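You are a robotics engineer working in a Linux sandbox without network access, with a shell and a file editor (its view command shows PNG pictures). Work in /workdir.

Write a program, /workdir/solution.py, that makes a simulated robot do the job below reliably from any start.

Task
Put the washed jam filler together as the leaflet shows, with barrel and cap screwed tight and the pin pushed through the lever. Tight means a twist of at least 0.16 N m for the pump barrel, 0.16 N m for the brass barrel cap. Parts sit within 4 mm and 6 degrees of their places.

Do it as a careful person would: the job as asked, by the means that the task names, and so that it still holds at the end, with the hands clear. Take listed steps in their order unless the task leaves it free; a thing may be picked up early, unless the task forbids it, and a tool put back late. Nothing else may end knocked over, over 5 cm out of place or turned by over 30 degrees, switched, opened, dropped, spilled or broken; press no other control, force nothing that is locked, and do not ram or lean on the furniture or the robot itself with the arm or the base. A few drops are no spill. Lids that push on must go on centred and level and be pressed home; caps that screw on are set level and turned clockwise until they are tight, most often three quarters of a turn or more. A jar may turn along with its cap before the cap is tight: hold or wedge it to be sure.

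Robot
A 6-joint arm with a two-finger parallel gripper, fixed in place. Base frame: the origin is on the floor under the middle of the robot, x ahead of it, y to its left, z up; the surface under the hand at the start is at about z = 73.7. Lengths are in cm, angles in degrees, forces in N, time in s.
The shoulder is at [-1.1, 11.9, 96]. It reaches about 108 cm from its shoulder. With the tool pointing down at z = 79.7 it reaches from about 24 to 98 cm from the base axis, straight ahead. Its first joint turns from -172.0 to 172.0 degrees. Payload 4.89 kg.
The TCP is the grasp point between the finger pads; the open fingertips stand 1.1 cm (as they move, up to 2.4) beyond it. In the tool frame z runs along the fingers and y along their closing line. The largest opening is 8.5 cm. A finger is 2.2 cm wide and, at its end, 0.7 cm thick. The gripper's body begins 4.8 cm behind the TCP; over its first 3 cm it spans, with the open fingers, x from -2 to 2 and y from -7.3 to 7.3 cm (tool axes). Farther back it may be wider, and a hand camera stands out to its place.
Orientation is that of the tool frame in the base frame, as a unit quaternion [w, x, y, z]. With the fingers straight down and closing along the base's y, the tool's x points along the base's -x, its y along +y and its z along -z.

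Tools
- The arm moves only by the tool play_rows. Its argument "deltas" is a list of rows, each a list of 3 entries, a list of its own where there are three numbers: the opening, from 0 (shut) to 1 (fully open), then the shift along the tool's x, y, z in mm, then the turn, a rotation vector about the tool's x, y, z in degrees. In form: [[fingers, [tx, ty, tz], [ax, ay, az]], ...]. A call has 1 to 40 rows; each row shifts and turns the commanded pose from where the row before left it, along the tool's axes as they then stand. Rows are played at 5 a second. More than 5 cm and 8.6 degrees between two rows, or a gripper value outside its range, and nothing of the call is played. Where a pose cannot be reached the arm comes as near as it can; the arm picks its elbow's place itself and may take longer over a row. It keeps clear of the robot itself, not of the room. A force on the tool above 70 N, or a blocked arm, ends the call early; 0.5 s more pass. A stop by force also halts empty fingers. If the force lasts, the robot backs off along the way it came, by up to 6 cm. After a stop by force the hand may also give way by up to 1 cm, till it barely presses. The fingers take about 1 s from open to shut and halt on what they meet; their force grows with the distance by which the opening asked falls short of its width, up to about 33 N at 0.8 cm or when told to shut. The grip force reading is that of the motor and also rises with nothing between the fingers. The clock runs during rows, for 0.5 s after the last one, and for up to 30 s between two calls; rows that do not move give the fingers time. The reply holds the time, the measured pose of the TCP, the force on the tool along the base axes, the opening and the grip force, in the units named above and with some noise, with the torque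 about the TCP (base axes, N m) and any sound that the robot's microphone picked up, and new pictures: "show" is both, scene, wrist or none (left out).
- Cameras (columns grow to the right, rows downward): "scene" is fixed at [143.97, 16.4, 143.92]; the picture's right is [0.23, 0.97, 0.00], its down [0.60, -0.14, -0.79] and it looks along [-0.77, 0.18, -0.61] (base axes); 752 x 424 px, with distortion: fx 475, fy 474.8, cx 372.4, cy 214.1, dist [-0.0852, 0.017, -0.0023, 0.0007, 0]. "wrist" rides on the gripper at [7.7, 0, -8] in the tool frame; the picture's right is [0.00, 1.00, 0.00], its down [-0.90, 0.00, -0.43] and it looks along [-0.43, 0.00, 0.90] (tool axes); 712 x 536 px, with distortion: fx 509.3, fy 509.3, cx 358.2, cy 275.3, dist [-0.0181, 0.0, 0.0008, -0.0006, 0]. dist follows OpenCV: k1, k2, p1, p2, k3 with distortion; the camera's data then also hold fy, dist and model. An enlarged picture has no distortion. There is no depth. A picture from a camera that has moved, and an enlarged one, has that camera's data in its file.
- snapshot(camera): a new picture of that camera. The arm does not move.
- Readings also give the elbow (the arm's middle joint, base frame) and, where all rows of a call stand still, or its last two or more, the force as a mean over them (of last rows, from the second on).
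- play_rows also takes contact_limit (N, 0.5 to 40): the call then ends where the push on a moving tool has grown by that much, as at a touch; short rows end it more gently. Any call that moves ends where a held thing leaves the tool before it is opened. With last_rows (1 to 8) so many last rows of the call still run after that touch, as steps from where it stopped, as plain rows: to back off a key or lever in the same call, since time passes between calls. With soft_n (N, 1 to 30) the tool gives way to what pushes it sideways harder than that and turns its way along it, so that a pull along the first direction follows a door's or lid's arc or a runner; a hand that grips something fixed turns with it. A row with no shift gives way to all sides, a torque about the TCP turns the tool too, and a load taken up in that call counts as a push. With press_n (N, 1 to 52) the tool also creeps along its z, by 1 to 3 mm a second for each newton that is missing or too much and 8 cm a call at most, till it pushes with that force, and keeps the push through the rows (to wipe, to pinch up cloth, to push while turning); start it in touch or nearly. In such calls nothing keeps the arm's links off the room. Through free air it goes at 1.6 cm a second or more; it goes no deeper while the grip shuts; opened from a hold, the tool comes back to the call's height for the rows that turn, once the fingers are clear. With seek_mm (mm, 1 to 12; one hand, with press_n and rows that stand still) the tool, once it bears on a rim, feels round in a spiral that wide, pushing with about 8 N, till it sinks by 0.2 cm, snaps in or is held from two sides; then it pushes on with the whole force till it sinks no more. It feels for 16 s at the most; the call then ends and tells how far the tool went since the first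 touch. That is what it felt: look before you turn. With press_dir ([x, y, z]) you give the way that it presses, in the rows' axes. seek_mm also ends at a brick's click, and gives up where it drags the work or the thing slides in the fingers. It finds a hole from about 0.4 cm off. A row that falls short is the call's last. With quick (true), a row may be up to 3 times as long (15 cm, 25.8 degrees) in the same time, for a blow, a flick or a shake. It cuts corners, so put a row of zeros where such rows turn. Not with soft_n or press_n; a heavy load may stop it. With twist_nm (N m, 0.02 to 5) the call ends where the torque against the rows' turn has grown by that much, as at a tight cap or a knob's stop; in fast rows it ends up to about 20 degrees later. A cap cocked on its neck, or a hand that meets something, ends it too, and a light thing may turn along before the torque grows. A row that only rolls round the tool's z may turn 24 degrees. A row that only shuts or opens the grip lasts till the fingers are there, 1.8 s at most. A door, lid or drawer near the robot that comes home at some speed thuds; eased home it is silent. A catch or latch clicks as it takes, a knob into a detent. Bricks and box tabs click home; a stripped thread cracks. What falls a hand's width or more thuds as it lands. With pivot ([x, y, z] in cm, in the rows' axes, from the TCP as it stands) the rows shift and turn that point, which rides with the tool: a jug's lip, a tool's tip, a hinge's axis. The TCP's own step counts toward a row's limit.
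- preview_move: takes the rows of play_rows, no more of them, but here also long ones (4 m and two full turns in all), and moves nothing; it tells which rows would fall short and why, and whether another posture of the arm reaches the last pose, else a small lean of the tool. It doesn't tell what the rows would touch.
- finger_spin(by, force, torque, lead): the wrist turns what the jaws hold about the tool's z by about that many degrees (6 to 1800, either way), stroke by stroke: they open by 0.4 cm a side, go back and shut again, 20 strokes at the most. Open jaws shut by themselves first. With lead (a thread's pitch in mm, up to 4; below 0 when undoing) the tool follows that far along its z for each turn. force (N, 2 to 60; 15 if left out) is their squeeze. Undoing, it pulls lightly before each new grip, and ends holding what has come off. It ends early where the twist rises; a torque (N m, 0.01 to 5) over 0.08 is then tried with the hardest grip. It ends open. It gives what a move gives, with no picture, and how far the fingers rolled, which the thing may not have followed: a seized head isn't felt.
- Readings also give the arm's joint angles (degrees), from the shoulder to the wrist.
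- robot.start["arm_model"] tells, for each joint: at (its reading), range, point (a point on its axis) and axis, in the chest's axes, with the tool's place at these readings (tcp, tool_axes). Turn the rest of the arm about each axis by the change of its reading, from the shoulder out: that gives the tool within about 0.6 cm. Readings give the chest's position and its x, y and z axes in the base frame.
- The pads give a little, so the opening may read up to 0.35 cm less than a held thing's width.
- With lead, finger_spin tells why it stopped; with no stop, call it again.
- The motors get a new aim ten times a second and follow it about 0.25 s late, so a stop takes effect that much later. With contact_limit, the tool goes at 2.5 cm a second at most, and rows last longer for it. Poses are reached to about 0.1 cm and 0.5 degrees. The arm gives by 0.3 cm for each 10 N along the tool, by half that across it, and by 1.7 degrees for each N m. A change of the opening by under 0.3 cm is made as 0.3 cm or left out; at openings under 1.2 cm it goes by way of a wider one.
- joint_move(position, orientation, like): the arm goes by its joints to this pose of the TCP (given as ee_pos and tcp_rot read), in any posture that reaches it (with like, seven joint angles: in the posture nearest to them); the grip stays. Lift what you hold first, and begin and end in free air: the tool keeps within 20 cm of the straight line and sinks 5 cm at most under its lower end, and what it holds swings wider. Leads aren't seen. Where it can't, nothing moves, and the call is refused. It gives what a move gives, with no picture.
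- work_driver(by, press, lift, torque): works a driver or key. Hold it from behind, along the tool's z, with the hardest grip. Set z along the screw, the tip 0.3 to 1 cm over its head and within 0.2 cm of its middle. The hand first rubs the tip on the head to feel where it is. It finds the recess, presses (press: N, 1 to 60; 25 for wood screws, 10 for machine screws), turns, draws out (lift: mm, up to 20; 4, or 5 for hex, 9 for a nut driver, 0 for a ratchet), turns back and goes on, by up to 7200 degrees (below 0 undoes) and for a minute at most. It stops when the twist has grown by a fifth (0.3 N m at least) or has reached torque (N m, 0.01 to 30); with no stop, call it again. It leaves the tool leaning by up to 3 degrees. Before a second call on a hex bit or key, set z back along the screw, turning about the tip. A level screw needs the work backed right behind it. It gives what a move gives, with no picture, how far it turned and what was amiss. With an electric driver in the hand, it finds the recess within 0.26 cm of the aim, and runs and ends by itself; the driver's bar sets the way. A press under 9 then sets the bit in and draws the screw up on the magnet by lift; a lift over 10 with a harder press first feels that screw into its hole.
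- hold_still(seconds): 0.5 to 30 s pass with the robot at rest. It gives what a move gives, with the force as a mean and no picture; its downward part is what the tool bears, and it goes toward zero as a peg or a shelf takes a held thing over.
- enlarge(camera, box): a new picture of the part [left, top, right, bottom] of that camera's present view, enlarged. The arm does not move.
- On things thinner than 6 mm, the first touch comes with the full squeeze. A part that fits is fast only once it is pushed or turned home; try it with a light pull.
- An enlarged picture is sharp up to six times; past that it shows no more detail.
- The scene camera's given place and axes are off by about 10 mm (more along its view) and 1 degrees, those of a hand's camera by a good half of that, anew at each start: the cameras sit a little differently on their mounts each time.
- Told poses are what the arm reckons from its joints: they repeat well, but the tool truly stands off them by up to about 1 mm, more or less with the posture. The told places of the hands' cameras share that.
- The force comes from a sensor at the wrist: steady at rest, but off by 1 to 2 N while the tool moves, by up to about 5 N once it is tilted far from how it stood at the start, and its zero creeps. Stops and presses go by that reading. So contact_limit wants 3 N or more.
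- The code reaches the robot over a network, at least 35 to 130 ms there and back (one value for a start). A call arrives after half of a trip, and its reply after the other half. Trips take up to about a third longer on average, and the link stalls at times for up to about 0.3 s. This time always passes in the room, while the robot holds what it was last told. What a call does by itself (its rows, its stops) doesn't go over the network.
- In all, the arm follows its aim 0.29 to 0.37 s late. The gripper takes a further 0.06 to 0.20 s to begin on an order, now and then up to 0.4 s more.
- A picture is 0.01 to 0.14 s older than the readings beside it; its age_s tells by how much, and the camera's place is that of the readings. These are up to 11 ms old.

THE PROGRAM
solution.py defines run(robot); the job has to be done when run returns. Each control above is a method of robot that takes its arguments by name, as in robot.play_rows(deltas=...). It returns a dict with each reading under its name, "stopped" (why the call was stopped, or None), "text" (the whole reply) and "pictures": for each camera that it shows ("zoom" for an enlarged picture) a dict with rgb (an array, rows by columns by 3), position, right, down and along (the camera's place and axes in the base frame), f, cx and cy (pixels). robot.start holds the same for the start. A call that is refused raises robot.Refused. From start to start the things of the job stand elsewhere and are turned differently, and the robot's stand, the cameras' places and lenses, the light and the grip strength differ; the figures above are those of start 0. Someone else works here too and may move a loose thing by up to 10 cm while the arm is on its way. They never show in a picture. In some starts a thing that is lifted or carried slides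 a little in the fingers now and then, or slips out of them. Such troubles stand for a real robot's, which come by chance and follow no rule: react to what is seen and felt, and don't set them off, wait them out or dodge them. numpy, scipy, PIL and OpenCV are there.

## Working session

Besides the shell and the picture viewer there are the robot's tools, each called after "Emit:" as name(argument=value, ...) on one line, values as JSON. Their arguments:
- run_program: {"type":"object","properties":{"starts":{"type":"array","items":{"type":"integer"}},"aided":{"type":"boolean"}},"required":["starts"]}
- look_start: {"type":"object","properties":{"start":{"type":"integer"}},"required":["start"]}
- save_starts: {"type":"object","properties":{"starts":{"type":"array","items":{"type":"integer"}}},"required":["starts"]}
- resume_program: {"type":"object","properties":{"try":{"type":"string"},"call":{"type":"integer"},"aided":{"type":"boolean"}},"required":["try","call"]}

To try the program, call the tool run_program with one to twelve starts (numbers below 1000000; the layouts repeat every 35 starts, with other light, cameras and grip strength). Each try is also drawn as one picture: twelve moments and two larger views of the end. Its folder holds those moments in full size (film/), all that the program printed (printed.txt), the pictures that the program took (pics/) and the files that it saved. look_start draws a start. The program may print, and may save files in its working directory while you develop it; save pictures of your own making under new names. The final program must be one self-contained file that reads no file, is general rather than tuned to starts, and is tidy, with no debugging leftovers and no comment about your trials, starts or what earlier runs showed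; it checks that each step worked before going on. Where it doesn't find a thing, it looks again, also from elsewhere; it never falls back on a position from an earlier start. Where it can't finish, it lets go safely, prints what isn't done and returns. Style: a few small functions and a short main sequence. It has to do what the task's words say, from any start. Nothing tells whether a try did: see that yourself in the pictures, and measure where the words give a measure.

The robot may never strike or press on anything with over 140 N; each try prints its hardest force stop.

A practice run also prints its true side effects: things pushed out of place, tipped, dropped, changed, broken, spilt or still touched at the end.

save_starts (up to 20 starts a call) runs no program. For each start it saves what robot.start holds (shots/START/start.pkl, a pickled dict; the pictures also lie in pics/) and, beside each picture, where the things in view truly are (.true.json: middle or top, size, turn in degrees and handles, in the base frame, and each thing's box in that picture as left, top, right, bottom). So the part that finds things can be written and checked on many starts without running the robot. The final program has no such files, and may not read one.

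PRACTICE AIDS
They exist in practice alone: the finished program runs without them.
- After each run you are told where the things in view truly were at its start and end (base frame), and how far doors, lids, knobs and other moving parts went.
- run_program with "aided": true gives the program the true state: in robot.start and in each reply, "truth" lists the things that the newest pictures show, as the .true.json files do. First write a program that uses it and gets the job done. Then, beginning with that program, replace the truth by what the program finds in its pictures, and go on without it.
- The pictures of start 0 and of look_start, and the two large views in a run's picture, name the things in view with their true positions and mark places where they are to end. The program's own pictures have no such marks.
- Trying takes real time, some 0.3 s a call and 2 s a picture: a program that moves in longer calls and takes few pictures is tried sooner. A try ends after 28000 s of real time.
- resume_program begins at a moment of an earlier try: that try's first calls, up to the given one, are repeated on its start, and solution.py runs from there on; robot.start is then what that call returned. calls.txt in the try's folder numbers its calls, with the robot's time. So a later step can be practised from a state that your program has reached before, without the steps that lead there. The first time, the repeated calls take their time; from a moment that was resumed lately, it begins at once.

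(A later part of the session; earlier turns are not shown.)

```bash
cd /workdir && cat src/f_bench.py
```

```text
# ---------------------------------------------------------------- what stands where

class Bench:
    """Keeps track of the things on the table, and takes the arm about between them."""

    def __init__(self, arm):
        self.arm, self.bodies, self.unseen, self.held = arm, {}, [], None
        self.camera = Body(None, np.eye(4), (0.6, 0.6, 0.6, 0.4, 0.4, 0.4))
        self.mount = inv(arm.T) @ View(arm.robot.start["pictures"]["wrist"], self.camera, arm.T, arm.gap).told

    def others(self, *things):
        return [body for thing, body in self.bodies.items() if thing not in (table, *things)]

    # Moving

    def gaps(self, joints, opening, bodies, load=None):
        """How far the arm, the hand and its load stay from each solid that is near."""
        T, links = arm_at(joints)
        hand = hand_balls(round(opening, 1))
        if load is not None:
            hand = np.vstack([hand, balls_on(apply(load.T, load.shape.points(0.7)), 0)])
        balls, gaps = np.vstack([np.c_[apply(T, hand[:, :3]), hand[:, 3]], links]), [3.0]
        for body in bodies:
            near = balls[np.linalg.norm(balls[:, :3] - body.middle, axis=1) - balls[:, 3] < body.shape.radius + 3]
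            points = apply(inv(body.T), near[:, :3])
            for solid in body.shape.solids if len(near) else ():
                close = np.linalg.norm(points - solid.middle, axis=1) - near[:, 3] < solid.radius + 3
                if close.any():
                    gaps.append(np.min(solid.distance(points[close]) - near[close, 3]))
        return np.array(gaps)

    def room(self, joints):
        return self.gaps(joints, self.arm.gap, [*self.bodies.values(), *self.unseen], self.held).min()

    def route(self, goal):
        """Joint angles to pass on the lowest clear way to the goal."""
        start, rise = self.arm.joints, np.array([0, -1, 0, -1, 0, 0])
        ends = [(q, self.room(q) - 0.1) for q in (start, goal)]

        @functools.cache
        def clear(a, b):
            way = joint_way(a, b, 2.0)
            return all(self.room(q) >= min(2.5, *(room + 0.2 * np.abs(q - end).max() for end, room in ends))
                       for q in way[2::4] + way[::4] + way[1::2])

        random = np.random.default_rng(0)
        lifts = sorted(itertools.product((0, 3, 7, 12, 18, 26, 36), repeat=2), key=sum)
        ways = [[start + a * rise, goal + b * rise] for a, b in lifts]
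        ways += [[start + a * rise, (start + goal) / 2 + 20 * rise + random.normal(0, 15, 6), goal + b * rise]
                 for a, b in lifts * 3]
        for way in ways:
            way = [start, *np.clip(way, *(JOINT_RANGES + [-3, 3]).T), goal]
            if all(clear(tuple(a), tuple(b)) for a, b in zip(way, way[1:])):
                return way
        raise Failed("there is no clear way for the arm")

    def travel(self, goal):
        joints = joints_for(goal)
        if joints is None:
            raise Failed("a pose is out of reach")
        way = self.route(joints)
        poses = [arm_at(q)[0] for a, b in zip(way, way[1:]) for q in joint_way(a, b, 3.0 if self.held else 4.0)]
        stopped = self.arm.follow(poses + [goal])
        if stopped or apart(self.arm.T, goal)[0] > 1:
            raise Failed(f"the arm did not arrive ({stopped})")

    # Looking

    def look(self):
        picture = self.arm.picture("wrist")
        return View(picture, self.camera, self.arm.T, self.arm.gap)

    def viewpoint(self, point, distance, tilt, earlier=(), screens=()):
        """A clear pose near the present one that shows the point from a new side."""
        sides, options = [view.told[:3, 3] - point for view in earlier], []
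        for azimuth, lean, farther in itertools.product(range(0, 360, 20), range(8, 60, 8), (1, 1.2, 1.45, 1.8)):
            side = heading(azimuth) * np.sin(np.radians(lean)) + Z * np.cos(np.radians(lean))
            T = frame(point + side * distance * farther, -side, -heading(azimuth)) @ inv(self.mount)
            joints = joints_for(T)
            if joints is not None:
                cost = abs(lean - tilt) / 16 + 3 * farther + np.abs(joints - self.arm.joints).max() / 90
                options.append((cost + abs(joints[5]) / 200 + sum(max(0, 45 - angle(side, s)) / 8 for s in sides), joints, T))
        for _, joints, T in sorted(options, key=lambda option: option[0]):
            eye = (T @ self.mount)[:3, 3]
            if self.room(joints) > 2 and not any(
                    body.shape.hides(apply(inv(body.T), [point]), apply(inv(body.T), eye))[0] for body in screens):
                return T
        return None

    def views_of(self, point, count, distance=22, screens=()):
        views = []
        for _ in range(count):
            T = self.viewpoint(point, distance, 32, views, screens)
            if T is not None:
                self.travel(T)
                views.append(self.look())
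        return views

    def sweep(self, tilt):
        """Pictures of the whole table."""
        spots = [(x * side, 14 * side, 0) for side in (1, -1) for x in (-42, -21, 0, 21, 42)]
        spots = apply(self.bodies[table].T, spots)
        views = []
        for spot in np.roll(spots, -np.argmin(np.linalg.norm(spots - self.arm.T[:3, 3], axis=1)), 0):
            T = self.viewpoint(spot, 44, tilt)
            if T is not None:
                self.travel(T)
                views.append(self.look())
        return views

    def ground(self, step):
        """Places all over the table."""
        x, y = np.meshgrid(*[np.arange(1 - half, half - 1, step) for half in TABLE_HALF])
        return apply(self.bodies[table].T, np.c_[x.ravel(), y.ravel(), np.zeros(x.size)])

    def masks(self, thing, views):
        """Where the pictures show the table top with no other known thing in front."""
        return [view.uncovered(self.others(thing, rack, stand)) * view.covered([self.bodies[table]]) for view in views]

    def best_fit(self, thing, poses, views):
        """Fits the thing from each of these poses. Returns the best likeness and its body."""
        others, found = self.others(thing), [(0, None)]
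        for T in poses:
            body = Body(thing.shape, T, thing.doubt)
            fit([body], views, (0.4 + thing.shape.radius / 20, 0.4, 0.15), others)
            found.append((likeness(body, views, others), body))
        return max(found, key=lambda entry: entry[0])

    def find(self, thing, views, rests):
        masks, poses = self.masks(thing, views), []
        for rest in rests:
            poses += search(thing.shape, rest, views, masks, self.ground, thing.lifts, thing.is_round(rest))
        return self.best_fit(thing, poses, views)

    def find_leaflet(self, views):
        """The leaflet stands where the largest patch of the table is covered."""
        height = self.bodies[table].T[2, 3]
        bare, seen = plan_of(views, self.masks(leaflet, views), height)
        T = best_rectangle(0.4 * seen - bare, (42, 20), height, border=2)
        return self.best_fit(leaflet, [T @ turn(Z, flip) @ shift(x, 0, 0) for flip in TWO_FOLD for x in (-3, 0, 3)], views)

    def calibrate_on_fingers(self, views):
        """A first estimate of how the camera sits, from the fingers, which all pictures have in common."""
        blend = copy.copy(views[0])
        blend.__dict__.pop("slopes", None)
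        blend.rgb = np.mean([view.rgb for view in views], axis=0).astype(np.uint8)
        tries = []
        for x, y in itertools.product((-0.6, 0, 0.6), (-0.7, 0, 0.7)):
            self.camera.T = shift(x, y, 0)
            tries.append((fit(blend.hand, [blend], (0.8, 0.4, 0.15, 0.06), free=[self.camera]), self.camera.T))
        self.camera.T = max(tries, key=lambda entry: entry[0])[1]
        return blend

    def calibrate_on_base(self, views, blend):
        """Fits the camera's seat and the base's pose to each other."""
        body, hand = self.bodies[base], blend.hand[0]
        hand.expect(np.eye(4), (0.06, 0.06, 0.06, 0.15, 0.15, 0.15))
        body.expect(upright(body.T), (1, 1, 1, 0.03, 0.03, 3))
        for reach in (0.5, 0.25, 0.12, 0.08):
            sightings = sight([body], views, reach, self.others()) + sight([hand], [blend], reach, ())
            for share in (0.5, 0.35, 0.25, 0.18, 0.18):
                adjust(sightings, [body, self.camera, hand], reach * share)
        self.bodies[table].T[2, 3] = body.T[2, 3]

    def survey(self):
        """Finds the table, the base and the leaflet, calibrates the camera, and finds the other things."""
        scene = View(self.arm.robot.start["pictures"]["scene"], Body(None, np.eye(4)), self.arm.T, self.arm.gap)
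        self.bodies[table] = Body(TABLE, find_table([scene], TABLE_HEIGHT))
        self.unseen = [Body(blanket(27.5), self.bodies[table].T)]
        views = self.sweep(8)
        blend = self.calibrate_on_fingers(views)
        self.bodies[table].T = find_table(views, TABLE_HEIGHT)
        if not self.note(base, *self.find(base, views, base.usual)):
            raise Failed("the base was not found")
        self.bodies[table].T[2, 3] = self.bodies[base].T[2, 3]
        if not self.note(leaflet, *self.find_leaflet(views)):
            raise Failed("the leaflet was not found")
        self.unseen = [Body(blanket(13), self.bodies[table].T)]
        self.calibrate_on_base(self.views_of(apply(self.bodies[base].T, [-2, 0, 7.5]), 5, 30), blend)
        for thing in THINGS:
            self.note(thing, *self.find(thing, views, thing.usual))
        self.unseen = []

    def note(self, thing, score, body):
        if score > RECOGNISED:
            self.bodies[thing] = body
        return score > RECOGNISED

    def inspect(self, part):
        """Looks closely at a loose part from two sides, and hunts for it if it is gone. Returns the views."""
        for attempt in range(4):
            if part in self.bodies:
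                body = self.bodies[part]
                views = self.views_of(body.middle, 2, 19 + body.shape.radius, self.others(part, rack, stand))
                if self.note(part, *self.best_fit(part, part.lookalikes(body.T), views)):
                    return views
                del self.bodies[part]
                if self.note(part, *self.find(part, views[-1:], part.usual)):
                    continue
                if self.note(part, *self.find(part, self.views_of(body.middle, 2, 40), part.rests)):
                    continue
            self.note(part, *self.find(part, self.sweep(16 + 8 * attempt), part.rests))
        raise Failed(f"the {part.name} was not found")
```

```bash
cd /workdir && cat src/g_plan.py src/h_task.py; cat exp/debug.py; cat lg.sh build.sh
```

```text
# ---------------------------------------------------------------- choosing grips

Hold = collections.namedtuple("Hold", "cost tool opening grip")
BACK_OFF = 5.0  # how far before a grip the hand comes to rest
STAND_OFF = 1.2  # how far before its seat's mouth a part comes to rest


class Station:
    """A pose of a part, and the ways in which the hand can take or leave it there."""

    def __init__(self, bench, part, T, lift=3 * Z, count=None, rolls=(0,)):
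        self.bench, self.part, self.T, self.lift = bench, part, T, lift
        self.options, self.holds = collections.defaultdict(list), {}
        for same, roll, (k, grip) in itertools.product(part.equivalents(T), rolls, enumerate(part.grips[:count])):
            tool = same @ turn(Z, roll) @ grip.T
            joints = joints_for(tool) if tool[2, 2] < (-0.4 if part.symmetry is ROUND else 0.1) else None
            if joints is not None:
                strain = (joints[5] / 170) ** 2 + ramp(joints[2], 35, 14) + ramp(abs(joints[4] - 90), 40, 70)
                self.options[k].append((grip.cost / 2 + (angle(tool[:3, 2], -Z) + abs(roll)) / 25 + strain, tool))
        self.least = {k: min(ease for ease, _ in options) for k, options in self.options.items()}

    def tightness(self, tool, width, opening):
        """How near the hand comes to other things as it grips, lifts, and comes or goes empty."""
        others = [body for thing, body in self.bench.bodies.items() if thing is not self.part]
        stages = [(tool, width, others), (tool, opening, others + [Body(self.part.shape, self.T)]),
                  (shift(self.lift) @ tool, width, others), (tool @ shift(0, 0, -BACK_OFF), opening, others),
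                  (shift(self.lift / 2) @ tool, width, others), (tool @ shift(0, 0, -2), opening, others)]
        cost = 0
        for place, gap, bodies in stages:
            joints = joints_for(place)
            gaps = [0] if joints is None else self.bench.gaps(joints, gap, bodies)
            if min(gaps) < 0.1:
                return np.inf
            cost = max(cost, 2 * np.sum(ramp(gaps, 1.2, 0) ** 4))
        return cost

    def hold(self, k):
        """The best hold with the part's grip number k."""
        if k not in self.holds:
            grip = self.part.grips[k]
            best = Hold(np.inf, None, None, grip)
            for ease, tool in sorted(self.options[k], key=lambda option: option[0]):
                for slack, risk in ((2.0, 0), (1.2, 0.3), (0.7, 0.8)):
                    if ease + risk < best.cost - 0.3:
                        opening = min(max(grip.width + slack, 1.5), OPEN)
                        cost = ease + risk + self.tightness(tool, grip.width, opening)
                        best = Hold(cost, tool, opening, grip) if cost < best.cost else best
            self.holds[k] = best
        return self.holds[k]

    def move_to(self, goal, limit=50):
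        """The cost and the two holds of the best move to another station, if it costs under the limit."""
        best = (np.inf, None, None)
        for least, k in sorted((self.least[k] + goal.least[k], k) for k in self.least if k in goal.least):
            if least < limit - 0.5 and self.least[k] + goal.hold(k).cost < limit:
                cost = self.hold(k).cost + goal.hold(k).cost
                if cost < limit:
                    limit, best = cost, (cost, self.hold(k), goal.hold(k))
        return best


def free_spots(bench, part):
    """Places on the table with room round them, the handiest first."""
    places = bench.ground(3)
    inside = np.min(TABLE_HALF - np.abs(apply(inv(bench.bodies[table].T), places)[:, :2]), axis=1)
    room = np.min([inside] + [body.shape.distance(apply(inv(body.T), places)) for body in bench.others(part)], axis=0)
    stretch = np.abs(np.linalg.norm((places - SHOULDER)[:, :2], axis=1) - 68)
    cost = (np.maximum(0, 12 - room) + np.maximum(0, stretch - 10) / 3 + 99 * (room < part.shape.radius + 0.5)
            + np.linalg.norm(places - bench.bodies[part].middle, axis=1) / 12)
    for _ in range(4):
        best = np.argmin(cost)
        if cost[best] < 99:
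            yield places[best]
        cost[np.linalg.norm(places - places[best], axis=1) < 10] = 99


def plan_move(bench, part):
    """Holds to take the part and to leave it, and the pose to set it down in if it needs a new grip first."""
    home = bench.bodies[base].T
    start = Station(bench, part, bench.bodies[part].T, rolls=both_ways(0, 8, 16) if part is lever else [0])
    seat = Station(bench, part, home @ part.seat, home[:3, :3] @ (part.out + STAND_OFF * unit(part.out)), part.seating)
    cost, taking, leaving = start.move_to(seat)
    best = (cost, taking, leaving, None)
    for spot in free_spots(bench, part):
        if best[0] < 8 or best[3] is not None:
            break
        stops = [Station(bench, part, shift(spot) @ turn(Z, yaw) @ rest) for rest in part.rests
                 for yaw in ([0] if part.is_round(rest) else range(0, 360, 45))]
        onward = {stop: 4 + stop.move_to(seat)[0] for stop in stops}
        for _ in range(3):
            for stop in sorted(stops, key=onward.get):
                cost, taking, leaving = start.move_to(stop, min(best[0], 50) - onward[stop])
                if taking:
                    best = (cost + onward[stop], taking, leaving, stop.T)
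            if best[1]:
                break
            onward = {stop: min(onward[stop], *(4 + stop.move_to(via, 50 - onward[via])[0] + onward[via] for via in stops))
                      for stop in stops}
    if not best[1]:
        raise Failed(f"there is no way to grip the {part.name}")
    return best[1:]


# ---------------------------------------------------------------- handling parts

def pick(bench, part, views, hold):
    """Takes the part and lifts it. Returns False if it had moved."""
    arm, body = bench.arm, bench.bodies[part]
    bench.travel(hold.tool @ shift(0, 0, -BACK_OFF))
    arm.grip(hold.opening)
    view = bench.look()
    if likeness(body, [view], bench.others(part, rack)) < 0.25:
        return False
    if arm.line(hold.tool, 0.5, contact_limit=5) or likeness(body, [bench.look()], bench.others(part, rack)) < 0.25:
        arm.line(hold.tool @ shift(0, 0, -BACK_OFF))
        return False
    arm.grip(0)
    if abs(arm.gap - hold.grip.width + 0.1) > 0.35:
        arm.grip(hold.opening)
        arm.line(hold.tool @ shift(0, 0, -BACK_OFF))
        return False
    del bench.bodies[part]
    bench.held = Body(part.shape, inv(arm.T) @ hold.tool @ inv(hold.grip.T), on_tool=True)
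    check_grip(bench, bench.look())
    arm.line(shift(4 * Z) @ arm.T, 1.0)
    return True


def check_grip(bench, view):
    held = bench.held
    held.expect(held.T, (0.05, 0.1, 0.05, 0.5, 0.5, 0.5))
    return fit([held], [view], (0.3, 0.12, 0.06))


def let_go(bench, hold):
    bench.held = None
    bench.arm.grip(hold.opening)
    bench.arm.line(bench.arm.T @ shift(0, 0, -BACK_OFF), 1.0)


def tool_for(bench, part, T, hold):
    """The tool's pose, near the planned one, that has the held part at T."""
    now = hold.tool @ bench.held.T
    if part.symmetry is ROUND:
        return frame(T[:3, 3], T[:3, 2], now[:3, 1]) @ inv(bench.held.T)
    return min(part.equivalents(T), key=lambda same: apart(same, now)[1]) @ inv(bench.held.T)


def set_down(bench, part, T, hold):
    tool = tool_for(bench, part, T, hold)
    bench.travel(shift(3 * Z) @ tool)
    check_grip(bench, bench.look())
    tool = tool_for(bench, part, T, hold)
    bench.arm.line(shift(0.6 * Z) @ tool, 0.8)
    bench.arm.line(shift(-0.1 * Z) @ tool, 0.1, contact_limit=4)
    bench.bodies[part] = Body(part.shape, T, part.doubt)
    let_go(bench, hold)


def line_up(bench, part, hold):
    """Brings the held part before its seat and takes aim. Returns the tool's pose with the part seated."""
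    home = bench.bodies[base]
    out = home.T[:3, :3] @ (part.out + STAND_OFF * unit(part.out))
    bench.travel(shift(out) @ tool_for(bench, part, home.T @ part.seat, hold))
    view = bench.look()
    check_grip(bench, view)
    local = Body(home.shape, home.T, (0.08, 0.08, 0.03, 0.01, 0.01, 0.1))
    fit([local], [view], (0.3, 0.12, 0.06), [bench.held])
    return tool_for(bench, part, local.T @ part.seat, hold)


def insert(bench, part, seated):
    arm, out = bench.arm, bench.bodies[base].T[:3, :3] @ part.out
    way = -unit(out)
    arm.line(shift(out - 0.4 * way) @ seated, 0.4)
    arm.line(shift(0.1 * way) @ seated, 0.15, contact_limit=5)
    arm.rest()
    print("short", (seated - arm.T)[:3, 3] @ way, (seated - arm.T)[:3, 3])
    if (seated - arm.T)[:3, 3] @ way > 0.1:
        for force in (10, 20) if part in (barrel, cap) else (12, 25, 45):
            arm.follow([arm.T] * 8, press_n=force, press_dir=(way @ arm.T[:3, :3]).tolist())
            print("short", (seated - arm.T)[:3, 3] @ way)
            if (seated - arm.T)[:3, 3] @ way < 0.1:
                break
        arm.line(shift(-0.02 * force * way) @ arm.T, 0.2)
    bench.look()


def screw(bench, part, hold, seated):
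    arm = bench.arm
    for stroke in range(8):
        axis = arm.T @ bench.held.T
        stopped = arm.follow([turn(Z, -a, axis[:3, 3]) @ arm.T for a in range(4, 61, 4)], press_n=6, twist_nm=0.25)
        arm.rest()
        print("height", (arm.T - seated)[:3, 3])
        if stopped:
            break
        arm.grip(hold.grip.width + 0.9)
        arm.line(turn(Z, 60, axis[:3, 3]) @ arm.T)
        arm.grip(0)


def mount(bench, part):
    for _ in range(4):
        views = bench.inspect(part)
        taking, leaving, stopover = plan_move(bench, part)
        if not pick(bench, part, views, taking):
            continue
        if stopover is not None:
            set_down(bench, part, stopover, leaving)
            continue
        seated = line_up(bench, part, leaving)
        insert(bench, part, seated)
        if part in (barrel, cap):
            screw(bench, part, leaving, seated)
        let_go(bench, leaving)
        home = bench.bodies[base]
        home.shape = Shape(*home.shape.solids, *[Solid(s.profile, s.colour, s.half, part.seat @ s.at, False) for s in part.shape.solids])
        bench.arm.grip(OPEN)
        return
    raise Failed(f"the {part.name} could not be fitted")


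def run(robot):
    bench = Bench(Arm(robot))
    bench.survey()
    for part in [pan, nozzle, valve, spring, barrel, piston, cap, lever, pin, hopper, lid]:
        mount(bench, part)


# ======== development only
import pickle, traceback, time
np.set_printoptions(precision=2, suppress=True, linewidth=200)
_out = open('log.txt', 'w'); _print = print
def print(*a, **k): _print(*a, **k, file=_out, flush=True)
NAME = {v: k for k, v in list(globals().items()) if isinstance(v, Thing)}
class Spy:
    def __init__(s, r): s.r = r; s.start = r.start; s.Refused = r.Refused; s.n = 0; s.truth = {}
    def __getattr__(s, name):
        def f(**kw):
            r = getattr(s.r, name)(**kw); s.n += 1; s.last = r
            for t in r.get('truth', []): s.truth[t['name']] = t
            o = {k: (np.round(v, 2).tolist()) for k, v in kw.items() if k not in ('deltas', 'camera', 'box')}
            extra = [l for l in r['text'].split('\n') if l.split(':')[0] not in ('time_s','ee_pos','tcp_rot','force','torque','finger_gap','grip_force','joint angles','elbow','chest position','chest axes','mean force','truth',"joints allow a turn about the tool's z of")]
            if name != 'enlarge' and 'ee_pos' in r:
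                print(f"  #{s.n} t{r['time_s']:.0f} {name[:4]}{len(kw.get('deltas', []))} {o or ''} p{r['ee_pos']} F{r.get('mean force', r['force'])} M{r['torque']} g{r['finger_gap']}/{r['grip_force']}", ' '.join(extra)[:260])
            return r
        return f
LOG = []
def wrap(owner, name, after=None, before=None):
    g = owner if isinstance(owner, dict) else None
    f = g[name] if g else getattr(owner, name)
    def w(*a, **k):
        b = before(*a, **k) if before else None
        t = time.process_time(); r = f(*a, **k); w.t = time.process_time() - t
        if after: after(r, b, w.t, *a, **k)
        return r
    g.__setitem__(name, w) if g else setattr(owner, name, w)
def ps(T): return f"{T[:3,3]} z{T[:3,2]} x{T[:3,0]}"
def state(b): return dict(camera=b.camera.T, bodies={NAME[k]: v.T for k, v in b.bodies.items()}, held=b.held and b.held.T)
def _look(v, _, t, b):
    n = b.arm.robot.n; LOG.append(dict(n=n, tool=v.tool, gap=b.arm.gap, part=CUR[0], **state(b))); v.n = n; print(f'  #{n} look')
CUR = [None]
G = globals()
wrap(Bench, 'look', _look)
wrap(Bench, 'best_fit', lambda r, _, t, b, thing, poses, views, *a: print(f' fit {NAME[thing]} {r[0]:.2f}', r[1] and f'{r[1].middle} z{r[1].T[:3,2]}', [v.n for v in views]))
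wrap(Bench, 'calibrate_on_base', lambda r, _, t, b, views, blend: print(' camera', b.camera.T[:3, 3], np.degrees(rotvec(b.camera.T)), 'hand', blend.hand[0].T[:3, 3], 'base', ps(b.bodies[base].T), [round(support(sight([b.bodies[base]], [v], .1, ())), 2) for v in views]))
wrap(G, 'plan_move', lambda r, _, t, b, part: print(f' plan {t:.1f}s', *[f'cost {h.cost:.1f} open {h.opening:.1f} tilt {angle(h.tool[:3,2],-Z):.0f} q{joints_for(h.tool).round()}' for h in r[:2]], 'grip', ps(r[0].grip.T), 'stopover' if r[2] is not None else ''))
def _fit(r, old, t, bodies, views, *a, **k):
    b = bodies[0]
    if len(views) == 1 and 'free' not in k and (b.on_tool or len(b.shape.solids) > 9):
        print('  ', 'held' if b.on_tool else 'base', f'{r:.2f} moved', (b.T - old)[:3, 3], np.degrees(rotvec(b.T @ inv(old))))
wrap(G, 'fit', _fit, lambda bodies, *a, **k: bodies[0].T)
def _mount(b, part):
    CUR[0] = NAME[part]; print('==', NAME[part], 'after call', b.arm.robot.n)
wrap(G, 'mount', None, _mount)
_run = run
def run(robot):
    try: _run(Spy(robot))
    except Exception: print(traceback.format_exc()); _print(traceback.format_exc()[-200:])
    finally: pickle.dump(LOG, open('log.pkl', 'wb'))
# lg.sh run from [to]
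sed -n "/$2/,/${3:-ZZZZ}/p" /workdir/runs/$1/log.txt | grep -v "look$" | sed -e "s/'contact_limit'/cl/; s/{'seconds': 0.5} //; s/, /,/g; s/'press_dir': [^]]*]//" | cut -c1-${W:-330}
cd /workdir && cat src/[a-z]_*.py $@ > solution.py && python3 -m py_compile solution.py && wc -l solution.py
```

```bash
cd /workdir; ls runs; W=260 ./lg.sh 012_start0 "== pan" "== barrel"
```

```text
001_start0
003_start0
004_start0
005_start0
005_start5
006_start0
006_start6
007_start0
007_start1
007_start12
007_start14
007_start15
007_start3
007_start7
007_start9
008_start0
008_start15
009_start0
010_start0
011_start0
012_start0
== pan after call 30
  #31 t83 play17  p[42.39,63.68,87.65] F[-0.21,0.83,-0.31] M[-0.04,0.01,0.0] g8.5/0.0 
  #33 t87 play17  p[39.38,68.84,87.54] F[0.42,0.36,-0.1] M[0.0,0.08,0.0] g8.5/0.0 
 fit pan 0.63 [42.99 67.47 74.66] z[0.01 0.   1.  ] [32,34]
 plan 0.1s cost 0.5 open 7.6 tilt 0 q[ 51.  51.  72. 123.  90. -69.] cost 0.5 open 7.6 tilt 0 q[ 21.  60.  52. 113.  90. -16.] grip [-0.   -0.    2.74] z[ 0.  0. -1.] x[-0. -1. -0.] 
  #35 t93 play22  p[43.0,67.49,81.53] F[0.03,0.73,-0.49] M[-0.1,-0.02,0.01] g8.5/0.0 
  #36 t94 play3  p[43.0,67.49,81.53] F[0.03,0.69,-0.57] M[-0.07,0.03,0.01] g7.63/0.0 
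  #38 t98 play12 {cl: 5} p[43.03,67.47,76.45] F[-0.2,0.2,0.2] M[-0.05,-0.02,0.02] g7.63/0.0 
  #40 t100 play3  p[43.03,67.48,76.48] F[0.04,0.23,0.3] M[-0.07,0.03,0.01] g5.6/31.8 
   held 0.68 moved [-0.06 -0.05  0.01] [ 0.12  0.51 -0.16]
  #42 t102 play6  p[43.0,67.45,80.46] F[0.0,0.6,-0.4] M[-0.09,0.01,-0.02] g5.6/32.0 
  #43 t114 play40  p[70.99,56.56,90.24] F[-0.5,0.7,-1.1] M[-0.1,-0.05,-0.03] g5.6/32.4 
  #44 t117 play9  p[78.79,41.93,79.24] F[0.2,0.47,-0.72] M[-0.12,-0.02,0.01] g5.6/32.3 
   held 0.59 moved [-0.06  0.01  0.01] [0.   0.29 0.  ]
   base 0.68 moved [-0.    0.01  0.01] [-0.   -0.   -0.03]
  #46 t118 play3  p[78.78,41.95,78.55] F[0.0,0.4,-0.2] M[-0.06,0.01,0.02] g5.6/32.6 
  #47 t120 play8 {cl: 5} p[78.79,41.93,78.11] F[0.0,0.5,0.9] M[-0.11,0.03,0.0] g5.6/31.9 stopped in row 7: the force on the tool changed by as much as was asked; the commanded pose now lies on the row's line,as far along as the tool got
  #48 t121 hold0 p[78.8,41.93,78.11] F[-0.1,0.46,0.55] M[-0.07,0.07,-0.01] g5.6/32.0 
short 0.431787649444545 [-0.    0.04 -0.43]
  #49 t123 play8 {'press_n': 12,} p[78.88,42.0,77.87] F[-0.1,1.07,9.15] M[-0.12,0.3,0.07] g5.6/32.0 
short 0.19177707769088254
  #50 t126 play8 {'press_n': 25,} p[78.89,41.99,77.79] F[-2.59,0.39,21.93] M[0.14,0.12,0.0] g5.6/32.4 
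short 0.11177861322586019
  #51 t128 play8 {'press_n': 45,} p[79.05,42.04,77.33] F[-5.73,-1.07,35.63] M[-0.13,-0.04,0.08] g5.6/31.7 stops so far: 1,the hardest at 70 N stopped in row 8: the force on the tool passed its limit at 70 N (the readings are from after the stop); the commanded
short -0.34822881967928526
  #52 t130 play6  p[79.05,42.04,78.05] F[-0.1,0.6,-0.4] M[-0.09,0.0,-0.02] g5.6/32.1 stops so far: 1,the hardest at 70 N
  #54 t131 play3  p[79.06,42.02,78.14] F[0.1,0.41,-0.35] M[-0.07,0.05,-0.01] g7.59/0.0 stops so far: 1,the hardest at 70 N
  #55 t133 play6  p[79.07,41.91,83.08] F[0.1,0.5,-0.2] M[-0.08,0.03,-0.02] g7.59/0.2 stops so far: 1,the hardest at 70 N
  #56 t135 play3  p[79.07,41.91,83.08] F[0.14,0.33,-0.23] M[-0.04,0.06,-0.01] g8.47/0.0 stops so far: 1,the hardest at 70 N
== nozzle after call 56
  #57 t138 play10  p[90.53,26.19,88.95] F[0.1,0.2,-0.2] M[-0.04,0.03,0.02] g8.47/0.0 stops so far: 1,the hardest at 70 N
  #59 t142 play14  p[87.46,33.5,85.98] F[1.5,0.7,-0.2] M[-0.08,0.22,-0.09] g8.47/0.1 stops so far: 1,the hardest at 70 N
 fit nozzle 0.66 [94.55 27.54 75.5 ] z[0.86 0.51 0.01] [58,60]
 plan 1.3s cost 1.7 open 4.3 tilt 14 q[  7.  65.  48. 126.  84. -23.] cost 1.9 open 4.3 tilt 14 q[ 19.  49.  76. 138.  86. -18.] grip [-2.01  0.    3.17] z[0.97 0.   0.24] x[ 0.24  0.   -0.97] 
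  #61 t148 play17  p[92.13,26.1,82.41] F[-0.3,0.7,0.2] M[-0.1,-0.02,-0.02] g8.47/0.1 stops so far: 1,the hardest at 70 N
  #62 t150 play3  p[92.12,26.1,82.41] F[-0.09,0.68,-0.16] M[-0.09,0.0,-0.01] g4.27/0.1 stops so far: 1,the hardest at 70 N
  #64 t153 play12 {cl: 5} p[93.1,26.68,77.48] F[-0.3,0.4,-0.7] M[-0.06,-0.05,-0.01] g4.27/0.0 stops so far: 1,the hardest at 70 N
  #66 t155 play3  p[93.1,26.68,77.5] F[0.04,0.5,-0.57] M[-0.06,0.02,-0.01] g2.24/32.8 stops so far: 1,the hardest at 70 N
   held 0.76 moved [-0.05  0.   -0.06] [-0.    0.11 -0.01]
  #68 t157 play6  p[93.1,26.67,81.48] F[0.2,0.5,-1.7] M[-0.06,0.03,-0.02] g2.24/32.8 stops so far: 1,the hardest at 70 N
  #69 t161 play18  p[78.88,41.97,80.32] F[0.4,0.5,-1.3] M[-0.06,0.05,0.01] g2.24/32.4 stops so far: 1,the hardest at 70 N
   held 0.71 moved [ 0.03 -0.04 -0.01] [ 0.01 -0.05  0.06]
   base 0.79 moved [-0.01  0.01  0.08] [ 0.   -0.   -0.05]
  #71 t163 play3  p[78.29,41.6,80.38] F[0.7,0.7,-1.6] M[-0.07,0.1,-0.01] g2.24/32.8 stops so far: 1,the hardest at 70 N
  #72 t168 play20 {cl: 5} p[76.11,40.0,80.32] F[4.5,2.6,-0.3] M[-0.05,0.0,-0.01] g2.24/33.3 stops so far: 1,the hardest at 70 N
  #73 t169 hold0 p[76.11,40.0,80.32] F[4.18,2.63,-0.48] M[-0.07,-0.06,-0.03] g2.24/32.8 stops so far: 1,the hardest at 70 N
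short -0.020376741864965523 [0.02 0.01 0.04]
  #75 t171 play3  p[76.11,40.0,80.32] F[0.41,0.92,-0.58] M[-0.11,0.03,-0.03] g4.27/0.0 stops so far: 1,the hardest at 70 N
  #76 t173 play6  p[75.12,39.26,85.08] F[-0.3,0.6,-0.6] M[-0.06,-0.04,-0.04] g4.27/0.1 stops so far: 1,the hardest at 70 N
  #77 t175 play3  p[75.12,39.27,85.09] F[-0.22,0.55,-0.8] M[-0.06,-0.05,-0.04] g8.5/0.0 stops so far: 1,the hardest at 70 N
== valve after call 77
  #78 t178 play11  p[53.06,58.93,86.07] F[-0.32,0.71,-0.59] M[-0.01,-0.01,0.0] g8.5/0.0 stops so far: 1,the hardest at 70 N
  #80 t182 play17  p[56.98,58.87,85.95] F[-0.74,0.56,-0.41] M[-0.14,-0.08,0.01] g8.5/0.1 stops so far: 1,the hardest at 70 N
 fit valve 0.79 [55.   60.62 75.44] z[-0. -0.  1.] [79,81]
 plan 0.1s cost 0.1 open 3.2 tilt 0 q[ 41.  51.  70. 121.  90.   7.] cost 0.3 open 3.2 tilt 0 q[ 19.  43.  77. 119.  90.  12.] grip [-0.    0.    4.24] z[ 0.  0. -1.] x[-1.  0. -0.] 
  #82 t187 play18  p[54.95,60.63,83.09] F[0.08,0.49,-0.23] M[-0.06,0.03,0.0] g8.5/0.1 stops so far: 1,the hardest at 70 N
  #83 t189 play3  p[54.95,60.63,83.09] F[0.11,0.45,-0.2] M[-0.06,0.11,0.0] g3.18/0.0 stops so far: 1,the hardest at 70 N
  #85 t192 play12 {cl: 5} p[54.94,60.62,78.03] F[0.2,0.4,0.1] M[-0.05,0.04,0.02] g3.18/0.0 stops so far: 1,the hardest at 70 N
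  #87 t194 play3  p[54.94,60.62,78.03] F[0.0,0.16,0.14] M[0.0,-0.01,0.01] g1.19/33.1 stops so far: 1,the hardest at 70 N
   held 0.72 moved [-0.03  0.02  0.03] [-0.3   0.08  0.  ]
  #89 t196 play6  p[54.95,60.67,81.99] F[-0.1,0.2,-0.6] M[-0.04,0.01,-0.01] g1.19/31.8 stops so far: 1,the hardest at 70 N
  #90 t200 play15  p[70.78,36.05,86.43] F[-0.2,0.2,0.0] M[-0.04,-0.01,0.01] g1.19/32.7 stops so far: 1,the hardest at 70 N
   held 0.69 moved [-0.04  0.04  0.  ] [-0.31  0.    0.  ]
   base 0.82 moved [0.06 0.02 0.03] [ 0.   -0.    0.01]
  #92 t202 play4  p[70.79,36.08,85.64] F[-0.2,0.4,-0.2] M[-0.07,-0.03,0.02] g1.19/32.8 stops so far: 1,the hardest at 70 N
  #93 t205 play13 {cl: 5} p[70.81,36.05,84.03] F[-1.3,-0.1,4.0] M[-0.08,0.06,0.02] g1.19/32.7 stops so far: 1,the hardest at 70 N
  #94 t206 hold0 p[70.81,36.05,84.03] F[-1.44,-0.1,4.05] M[-0.07,0.07,0.03] g1.19/33.1 stops so far: 1,the hardest at 70 N
short 0.05664845905593912 [-0.02 -0.04 -0.06]
  #96 t208 play3  p[70.81,36.05,84.03] F[-0.1,0.53,0.03] M[-0.06,-0.03,0.03] g3.15/0.2 stops so far: 1,the hardest at 70 N
  #97 t210 play7  p[70.78,36.02,88.79] F[-0.3,0.4,-0.4] M[-0.06,-0.03,-0.02] g3.15/0.1 stops so far: 1,the hardest at 70 N
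  #98 t212 play3  p[70.78,36.02,88.79] F[-0.25,0.28,-0.4] M[-0.04,0.0,-0.02] g8.5/0.1 stops so far: 1,the hardest at 70 N
== spring after call 98
  #99 t216 play14  p[36.68,58.31,86.7] F[-0.77,0.57,-0.54] M[-0.07,-0.02,-0.02] g8.5/0.1 stops so far: 1,the hardest at 70 N
  #101 t220 play17  p[35.92,62.63,86.73] F[0.4,0.16,-0.27] M[-0.04,0.09,-0.01] g8.5/0.0 stops so far: 1,the hardest at 70 N
 fit spring 0.78 [38.03 60.75 75.66] z[ 0. -0.  1.] [100,102]
 plan 0.1s cost 0.0 open 5.7 tilt 0 q[ 51.  42.  91. 132.  90.   0.] cost 0.1 open 5.7 tilt 0 q[ 19.  42.  76. 119.  90.  12.] grip [-0.    0.    3.49] z[ 0.  0. -1.] x[-1.  0. -0.] 
  #103 t225 play16  p[38.01,60.73,82.42] F[-0.16,0.44,-0.19] M[-0.05,-0.04,0.01] g8.5/0.0 stops so far: 1,the hardest at 70 N
  #104 t227 play3  p[38.01,60.73,82.42] F[-0.26,0.4,-0.11] M[-0.07,-0.01,0.01] g5.71/0.1 stops so far: 1,the hardest at 70 N
  #106 t230 play12 {cl: 5} p[38.04,60.75,77.32] F[-0.3,0.8,0.0] M[-0.12,-0.03,0.02] g5.71/0.0 stops so far: 1,the hardest at 70 N
  #108 t232 play3  p[38.01,60.74,77.32] F[-0.16,0.64,-0.03] M[-0.11,-0.03,0.02] g3.64/32.3 stops so far: 1,the hardest at 70 N
   held 0.74 moved [0.04 0.04 0.  ] [ 0.27 -0.53 -0.  ]
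  #110 t234 play6  p[37.97,60.68,81.37] F[0.0,0.5,-0.5] M[-0.07,0.01,-0.02] g3.64/31.5 stops so far: 1,the hardest at 70 N
  #111 t238 play19  p[70.89,35.88,87.59] F[0.0,0.1,0.3] M[-0.03,0.01,0.01] g3.64/31.9 stops so far: 1,the hardest at 70 N
   held 0.75 moved [-0.   -0.01 -0.04] [ 0.3  -0.64 -0.  ]
   base 0.83 moved [0.09 0.02 0.03] [ 0.   -0.    0.02]
  #113 t240 play4  p[71.03,36.04,86.68] F[0.0,0.6,-0.1] M[-0.1,0.01,0.01] g3.64/31.6 stops so far: 1,the hardest at 70 N
  #114 t244 play18 {cl: 5} p[71.02,35.91,84.57] F[0.3,1.0,0.5] M[-0.13,-0.01,0.03] g3.64/31.5 stops so far: 1,the hardest at 70 N stopped in row 18: the force on the tool changed by as much as was asked; the commanded pose now lies on the row's line,as far alo
  #115 t246 hold0 p[71.01,35.92,84.57] F[0.13,0.57,0.33] M[-0.1,-0.01,0.02] g3.64/31.8 stops so far: 1,the hardest at 70 N
short 0.24663921194609614 [ 0.01  0.05 -0.25]
  #116 t248 play8 {'press_n': 12,} p[71.03,35.93,84.55] F[-3.27,-0.52,10.79] M[-0.19,-0.07,-0.01] g3.64/32.0 stops so far: 1,the hardest at 70 N
short 0.22663771111288142
  #117 t250 play8 {'press_n': 25,} p[71.01,35.93,84.51] F[-6.76,-1.59,23.28] M[-0.3,0.08,-0.05] g3.64/32.3 stops so far: 1,the hardest at 70 N
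short 0.18663768921638554
  #118 t252 play8 {'press_n': 45,} p[71.18,35.99,83.05] F[-6.09,-0.97,34.13] M[-0.17,0.33,-0.03] g3.64/32.6 stops so far: 1,the hardest at 70 N
short -1.2733712443301015
  #119 t254 play6  p[71.17,35.99,83.07] F[-4.3,0.2,27.1] M[-0.22,0.16,-0.05] g3.64/33.0 stops so far: 1,the hardest at 70 N
  #121 t257 play3  p[71.17,35.99,83.1] F[-0.16,0.48,0.22] M[-0.08,-0.01,0.01] g5.77/0.1 stops so far: 1,the hardest at 70 N
  #122 t259 play6  p[71.16,35.84,86.64] F[-0.6,0.2,-0.2] M[-0.05,-0.07,-0.01] g5.77/0.1 stops so far: 1,the hardest at 70 N
  #123 t261 play3  p[71.16,35.84,86.64] F[-0.36,0.2,-0.18] M[-0.04,-0.03,-0.01] g8.5/0.0 stops so far: 1,the hardest at 70 N
== barrel after call 123
```

```bash
cd /workdir && cat exp/rep.py exp/crop.py exp/dev.py exp/p1.py p1.sh; ls runs/012_start0 runs/012_start0/film
```

```text
exec(open('/workdir/exp/dev.py').read())
def rundir(r): return glob.glob(f'/workdir/runs/{r}')[0]
def replay(r):
    """call number -> (view, log entry)"""
    L=pickle.load(open(rundir(r)+'/log.pkl','rb')); cam=Body(None,L[-1]['camera'],[.6]*3+[.4]*3); cam.prior=np.eye(4)
    class Lazy(dict):
        def __missing__(s,n):
            e=E[n]; s[n]=View(load(F[sorted(E).index(n)]),cam,e['tool'],e['gap']); s[n].n=n; return s[n]
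    F=sorted(glob.glob(rundir(r)+'/pics/*_zoom.png'),key=lambda f:int(f.split('/')[-1].split('_')[0]))
    E={e['n']:e for e in L}
    return Lazy(),E
def bodies_of(e): return {globals()[k]:Body(globals()[k].shape,T,globals()[k].doubt) for k,T in e['bodies'].items()}
def held_of(e): return [] if e['held'] is None else [Body(globals()[e['part']].shape,e['held'],on_tool=True)]
def bench_of(r,e,V):
    class R: start=pickle.load(open(f'/workdir/shots/0/start.pkl','rb'))
    B=Bench(Arm(R)); B.bodies=bodies_of(e); B.camera=V[e['n']].camera; B.arm.T=e['tool']; B.arm.gap=e['gap']; B.arm.joints=joints_for(e['tool']); return B
if __name__=='__main__' and len(sys.argv)>2:
    V,E=replay(sys.argv[1]); ims=[]; ns=[int(a) for a in sys.argv[3:]]; keys=sorted(E)
    for n in ns:
        e=E[abs(n)]; nxt=E[keys[min(keys.index(abs(n))+1,len(keys)-1)]]
        bs=[b for t,b in bodies_of(nxt if e['held'] is None and nxt['held'] is None else e).items() if t is not table]+held_of(e)
        ims.append(draw(V[n],bs,1,bs) if n>0 else V[-n].rgb)
    grid(ims,min(3,len(ims)),'/workdir/v/a.png',float(sys.argv[2]),[str(n) for n in ns])
__name__='x'
exec(open('/workdir/exp/rep.py').read())
def crop(v,b,size=380,others=(),raw=False,rad=None,mid=None):
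    c=apply(v.to_lens(b),b.shape.middle if mid is None else mid); r=v.f*(rad or b.shape.radius*1.1)/c[2]; u=v.pixels(c); k=size/2/r
    M=np.array([[k,0,size/2-k*u[0]],[0,k,size/2-k*u[1]]]); im=cv2.warpAffine(v.rgb,M,(size,size),flags=cv2.INTER_CUBIC)
    for s in [] if raw else sight([b],[v],.1,others):
        Q,m,bb=s.match(.03)
        for p,w in zip(v.pixels(Q)@M[:,:2].T+M[:,2],bb): cv2.circle(im,tuple(np.round(p*16).astype(int)),9,(0,255,255) if w>.35 else (255,0,255),-1,cv2.LINE_AA,4)
    return im
import glob as _g
exec(compile(''.join(open(f).read() for f in sorted(_g.glob('/workdir/src/[a-z]_*.py'))),'/workdir/built.py','exec'))
open('/workdir/built.py','w').write(''.join(open(f).read() for f in sorted(_g.glob('/workdir/src/[a-z]_*.py'))))
import pickle, json, glob, sys, time
sys.path.insert(0,'/workdir')
from show import grid
from tab import D
np.set_printoptions(precision=2,suppress=True,linewidth=170)
def load(f):
    p=json.load(open(f.replace('.png','.json'))); p['rgb']=cv2.imread(f)[...,::-1].copy(); return p
def draw(v,bodies,up=1,others=()):
    im=cv2.resize(v.rgb,None,fx=up,fy=up,interpolation=cv2.INTER_CUBIC)
    for s in sight(bodies,[v],.1,others):
        Q,m,b=s.match(.03)
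        for u,bb in zip(v.px(Q) if 0 else v.pixels(Q),b): cv2.circle(im,tuple(np.round(((u+.5)*up-.5)*16).astype(int)),14,(0,255,255) if bb>.35 else (255,0,255),-1,cv2.LINE_AA,4)
    return im
TN=dict(pan='black drip pan',nozzle='filling nozzle',valve='red valve',spring='pump spring',barrel='pump barrel',piston='white piston',cap='brass barrel cap',lever='pump lever',pin='pivot pin',hopper='jam hopper',lid='orange hopper lid',base='jam filler base',leaflet='jam filler leaflet',rack='green drying rack',stand='green hopper stand')
def calibrated(s,run='007'):
    pics=pickle.load(open(f'runs/{run}_start{s}/survey.pkl','rb'))[2]
    cam=Body(None,np.eye(4),[.6]*3+[.3]*3); views=[View(p,cam,8.5) for p in pics[:-1]]
    mean=View(dict(pics[0],rgb=np.mean([p['rgb'] for p in pics[:-1]],0).astype(np.uint8)),cam); hand=Body(fingers(8.5),np.eye(4),on_tool=True); res=[]
    for x,y in itertools.product((-.5,0,.5),(-.7,0,.7)):
        cam.T=shift(x,y,0); res.append((fit([hand],[mean],(.8,.4,.15,.06),free=[cam]),cam.T))
    q,cam.T=max(res,key=lambda r:r[0])
    t=D[s][TN['base']]; base=Body(BASE,shift(t['centre'][:2],t['foot_top_z'][0])@turn(Z,t['yaw'])@shift(2,.35,0),(1,1,1,.05,.05,3))
    for reach in (.6,.3,.12):
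        ss=sight([base],views,reach,())+sight([hand],[mean],reach,())
        for sh in (.5,.35,.25,.18,.18): adjust(ss,[base,cam],reach*sh)
    return views,cam,base,pics[-1]
def tune(make,p,steps,cases,tol=.1,rounds=2):
    """coordinate search of shape parameters; cases=[(body,views)]"""
    p=list(p)
    def sc(p):
        sh=make(*p); tot=0
        for b,vs in cases:
            b.shape=sh; tot+=np.mean(np.concatenate([s.match(tol)[2] for s in sight([b],vs,tol*3,())]))
        return tot/len(cases)
    for r in range(rounds):
        best=sc(p)
        for k,st in enumerate(steps):
            p0=p[k]
            for d in (-3,-2,-1,1,2,3):
                q=list(p); q[k]=p0+d*st/2**r; x=sc(q)
                if x>best: best,p=x,q
        sc(p)
        print(np.round(p,2),round(best,3),[round(fit([b],vs,(tol*5,tol*2)),2) for b,vs in cases],flush=True)
    return p
exec(open('exp/dev.py').read())
def truth_bench(s):
    class R: start=pickle.load(open(f'shots/{s}/start.pkl','rb'))
    B=Bench(Arm(R)); z=D[s][TN['base']]['foot_top_z'][0]
    B.bodies[table]=Body(TABLE,find_table([View(R.start['pictures']['scene'],Body(None,np.eye(4)),B.arm.T,8.5)],z))
    for n,tn in TN.items():
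        t=D[s].get(tn); th=globals()[n]
        if not t: continue
        A=turn(Z,t['yaw'])
        if n in('pin','nozzle'): A=turn(Z,t['yaw']-90)@LYING
        if n in('barrel','lever'): A=A@LYING@turn(Z,90*(n=='lever' and t['tilt']>60))
        if n=='hopper' and t['tilt']>30: A=turn(Z,t['yaw']-90)@turn(Y,63)
        T=shift(t['centre'][:2],z+(0 if t['foot_top_z'][0]<z+.3 else t['foot_top_z'][0]-z))@resting(th.shape,A)
        B.bodies[th]=Body(th.shape,T)
    return B
if __name__=='__main__':
  for s in map(int,sys.argv[1:]):
    B=truth_bench(s); print('\n',s,end=': ')
    for part in [pan, nozzle, valve, spring, barrel, piston, cap, lever, pin, hopper, lid]:
        t=time.time()
        try:
            r=plan_move(B,part)
            if r[0].cost+r[1].cost>3 or r[2] is not None or time.time()-t>6: print(part.name,f'{time.time()-t:.0f}s', *[f'c{h.cost:.1f} t{angle(h.tool[:3,2],-Z):.0f}' for h in r[:2]], 'STOP' if r[2] is not None else '',end=' | ',flush=True)
        except Exception as e: print(part.name,f'{time.time()-t:.0f}s',repr(e),end=' | ')
        B.bodies.pop(part,0); home=B.bodies[base]
        home.shape = Shape(*home.shape.solids, *[Solid(s.profile, s.colour, s.half, part.seat @ s.at, False) for s in part.shape.solids])
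export OMP_NUM_THREADS=1 OPENBLAS_NUM_THREADS=1; (python3 exp/p1.py 0 1 2 3 4 5 6 7 8 9 > /tmp/a.txt 2>&1 &  python3 exp/p1.py 10 11 12 13 14 15 16 17 18 19 > /tmp/b.txt 2>&1; wait); cat /tmp/a.txt /tmp/b.txt
runs/012_start0:
calls.txt
film
film.png
log.pkl
log.txt
pics
printed.txt
solution.py

runs/012_start0/film:
00_0s.png
01_17s.png
02_41s.png
03_83s.png
04_114s.png
05_135s.png
06_178s.png
07_212s.png
08_253s.png
09_306s.png
10_365s.png
11_425s.png
```

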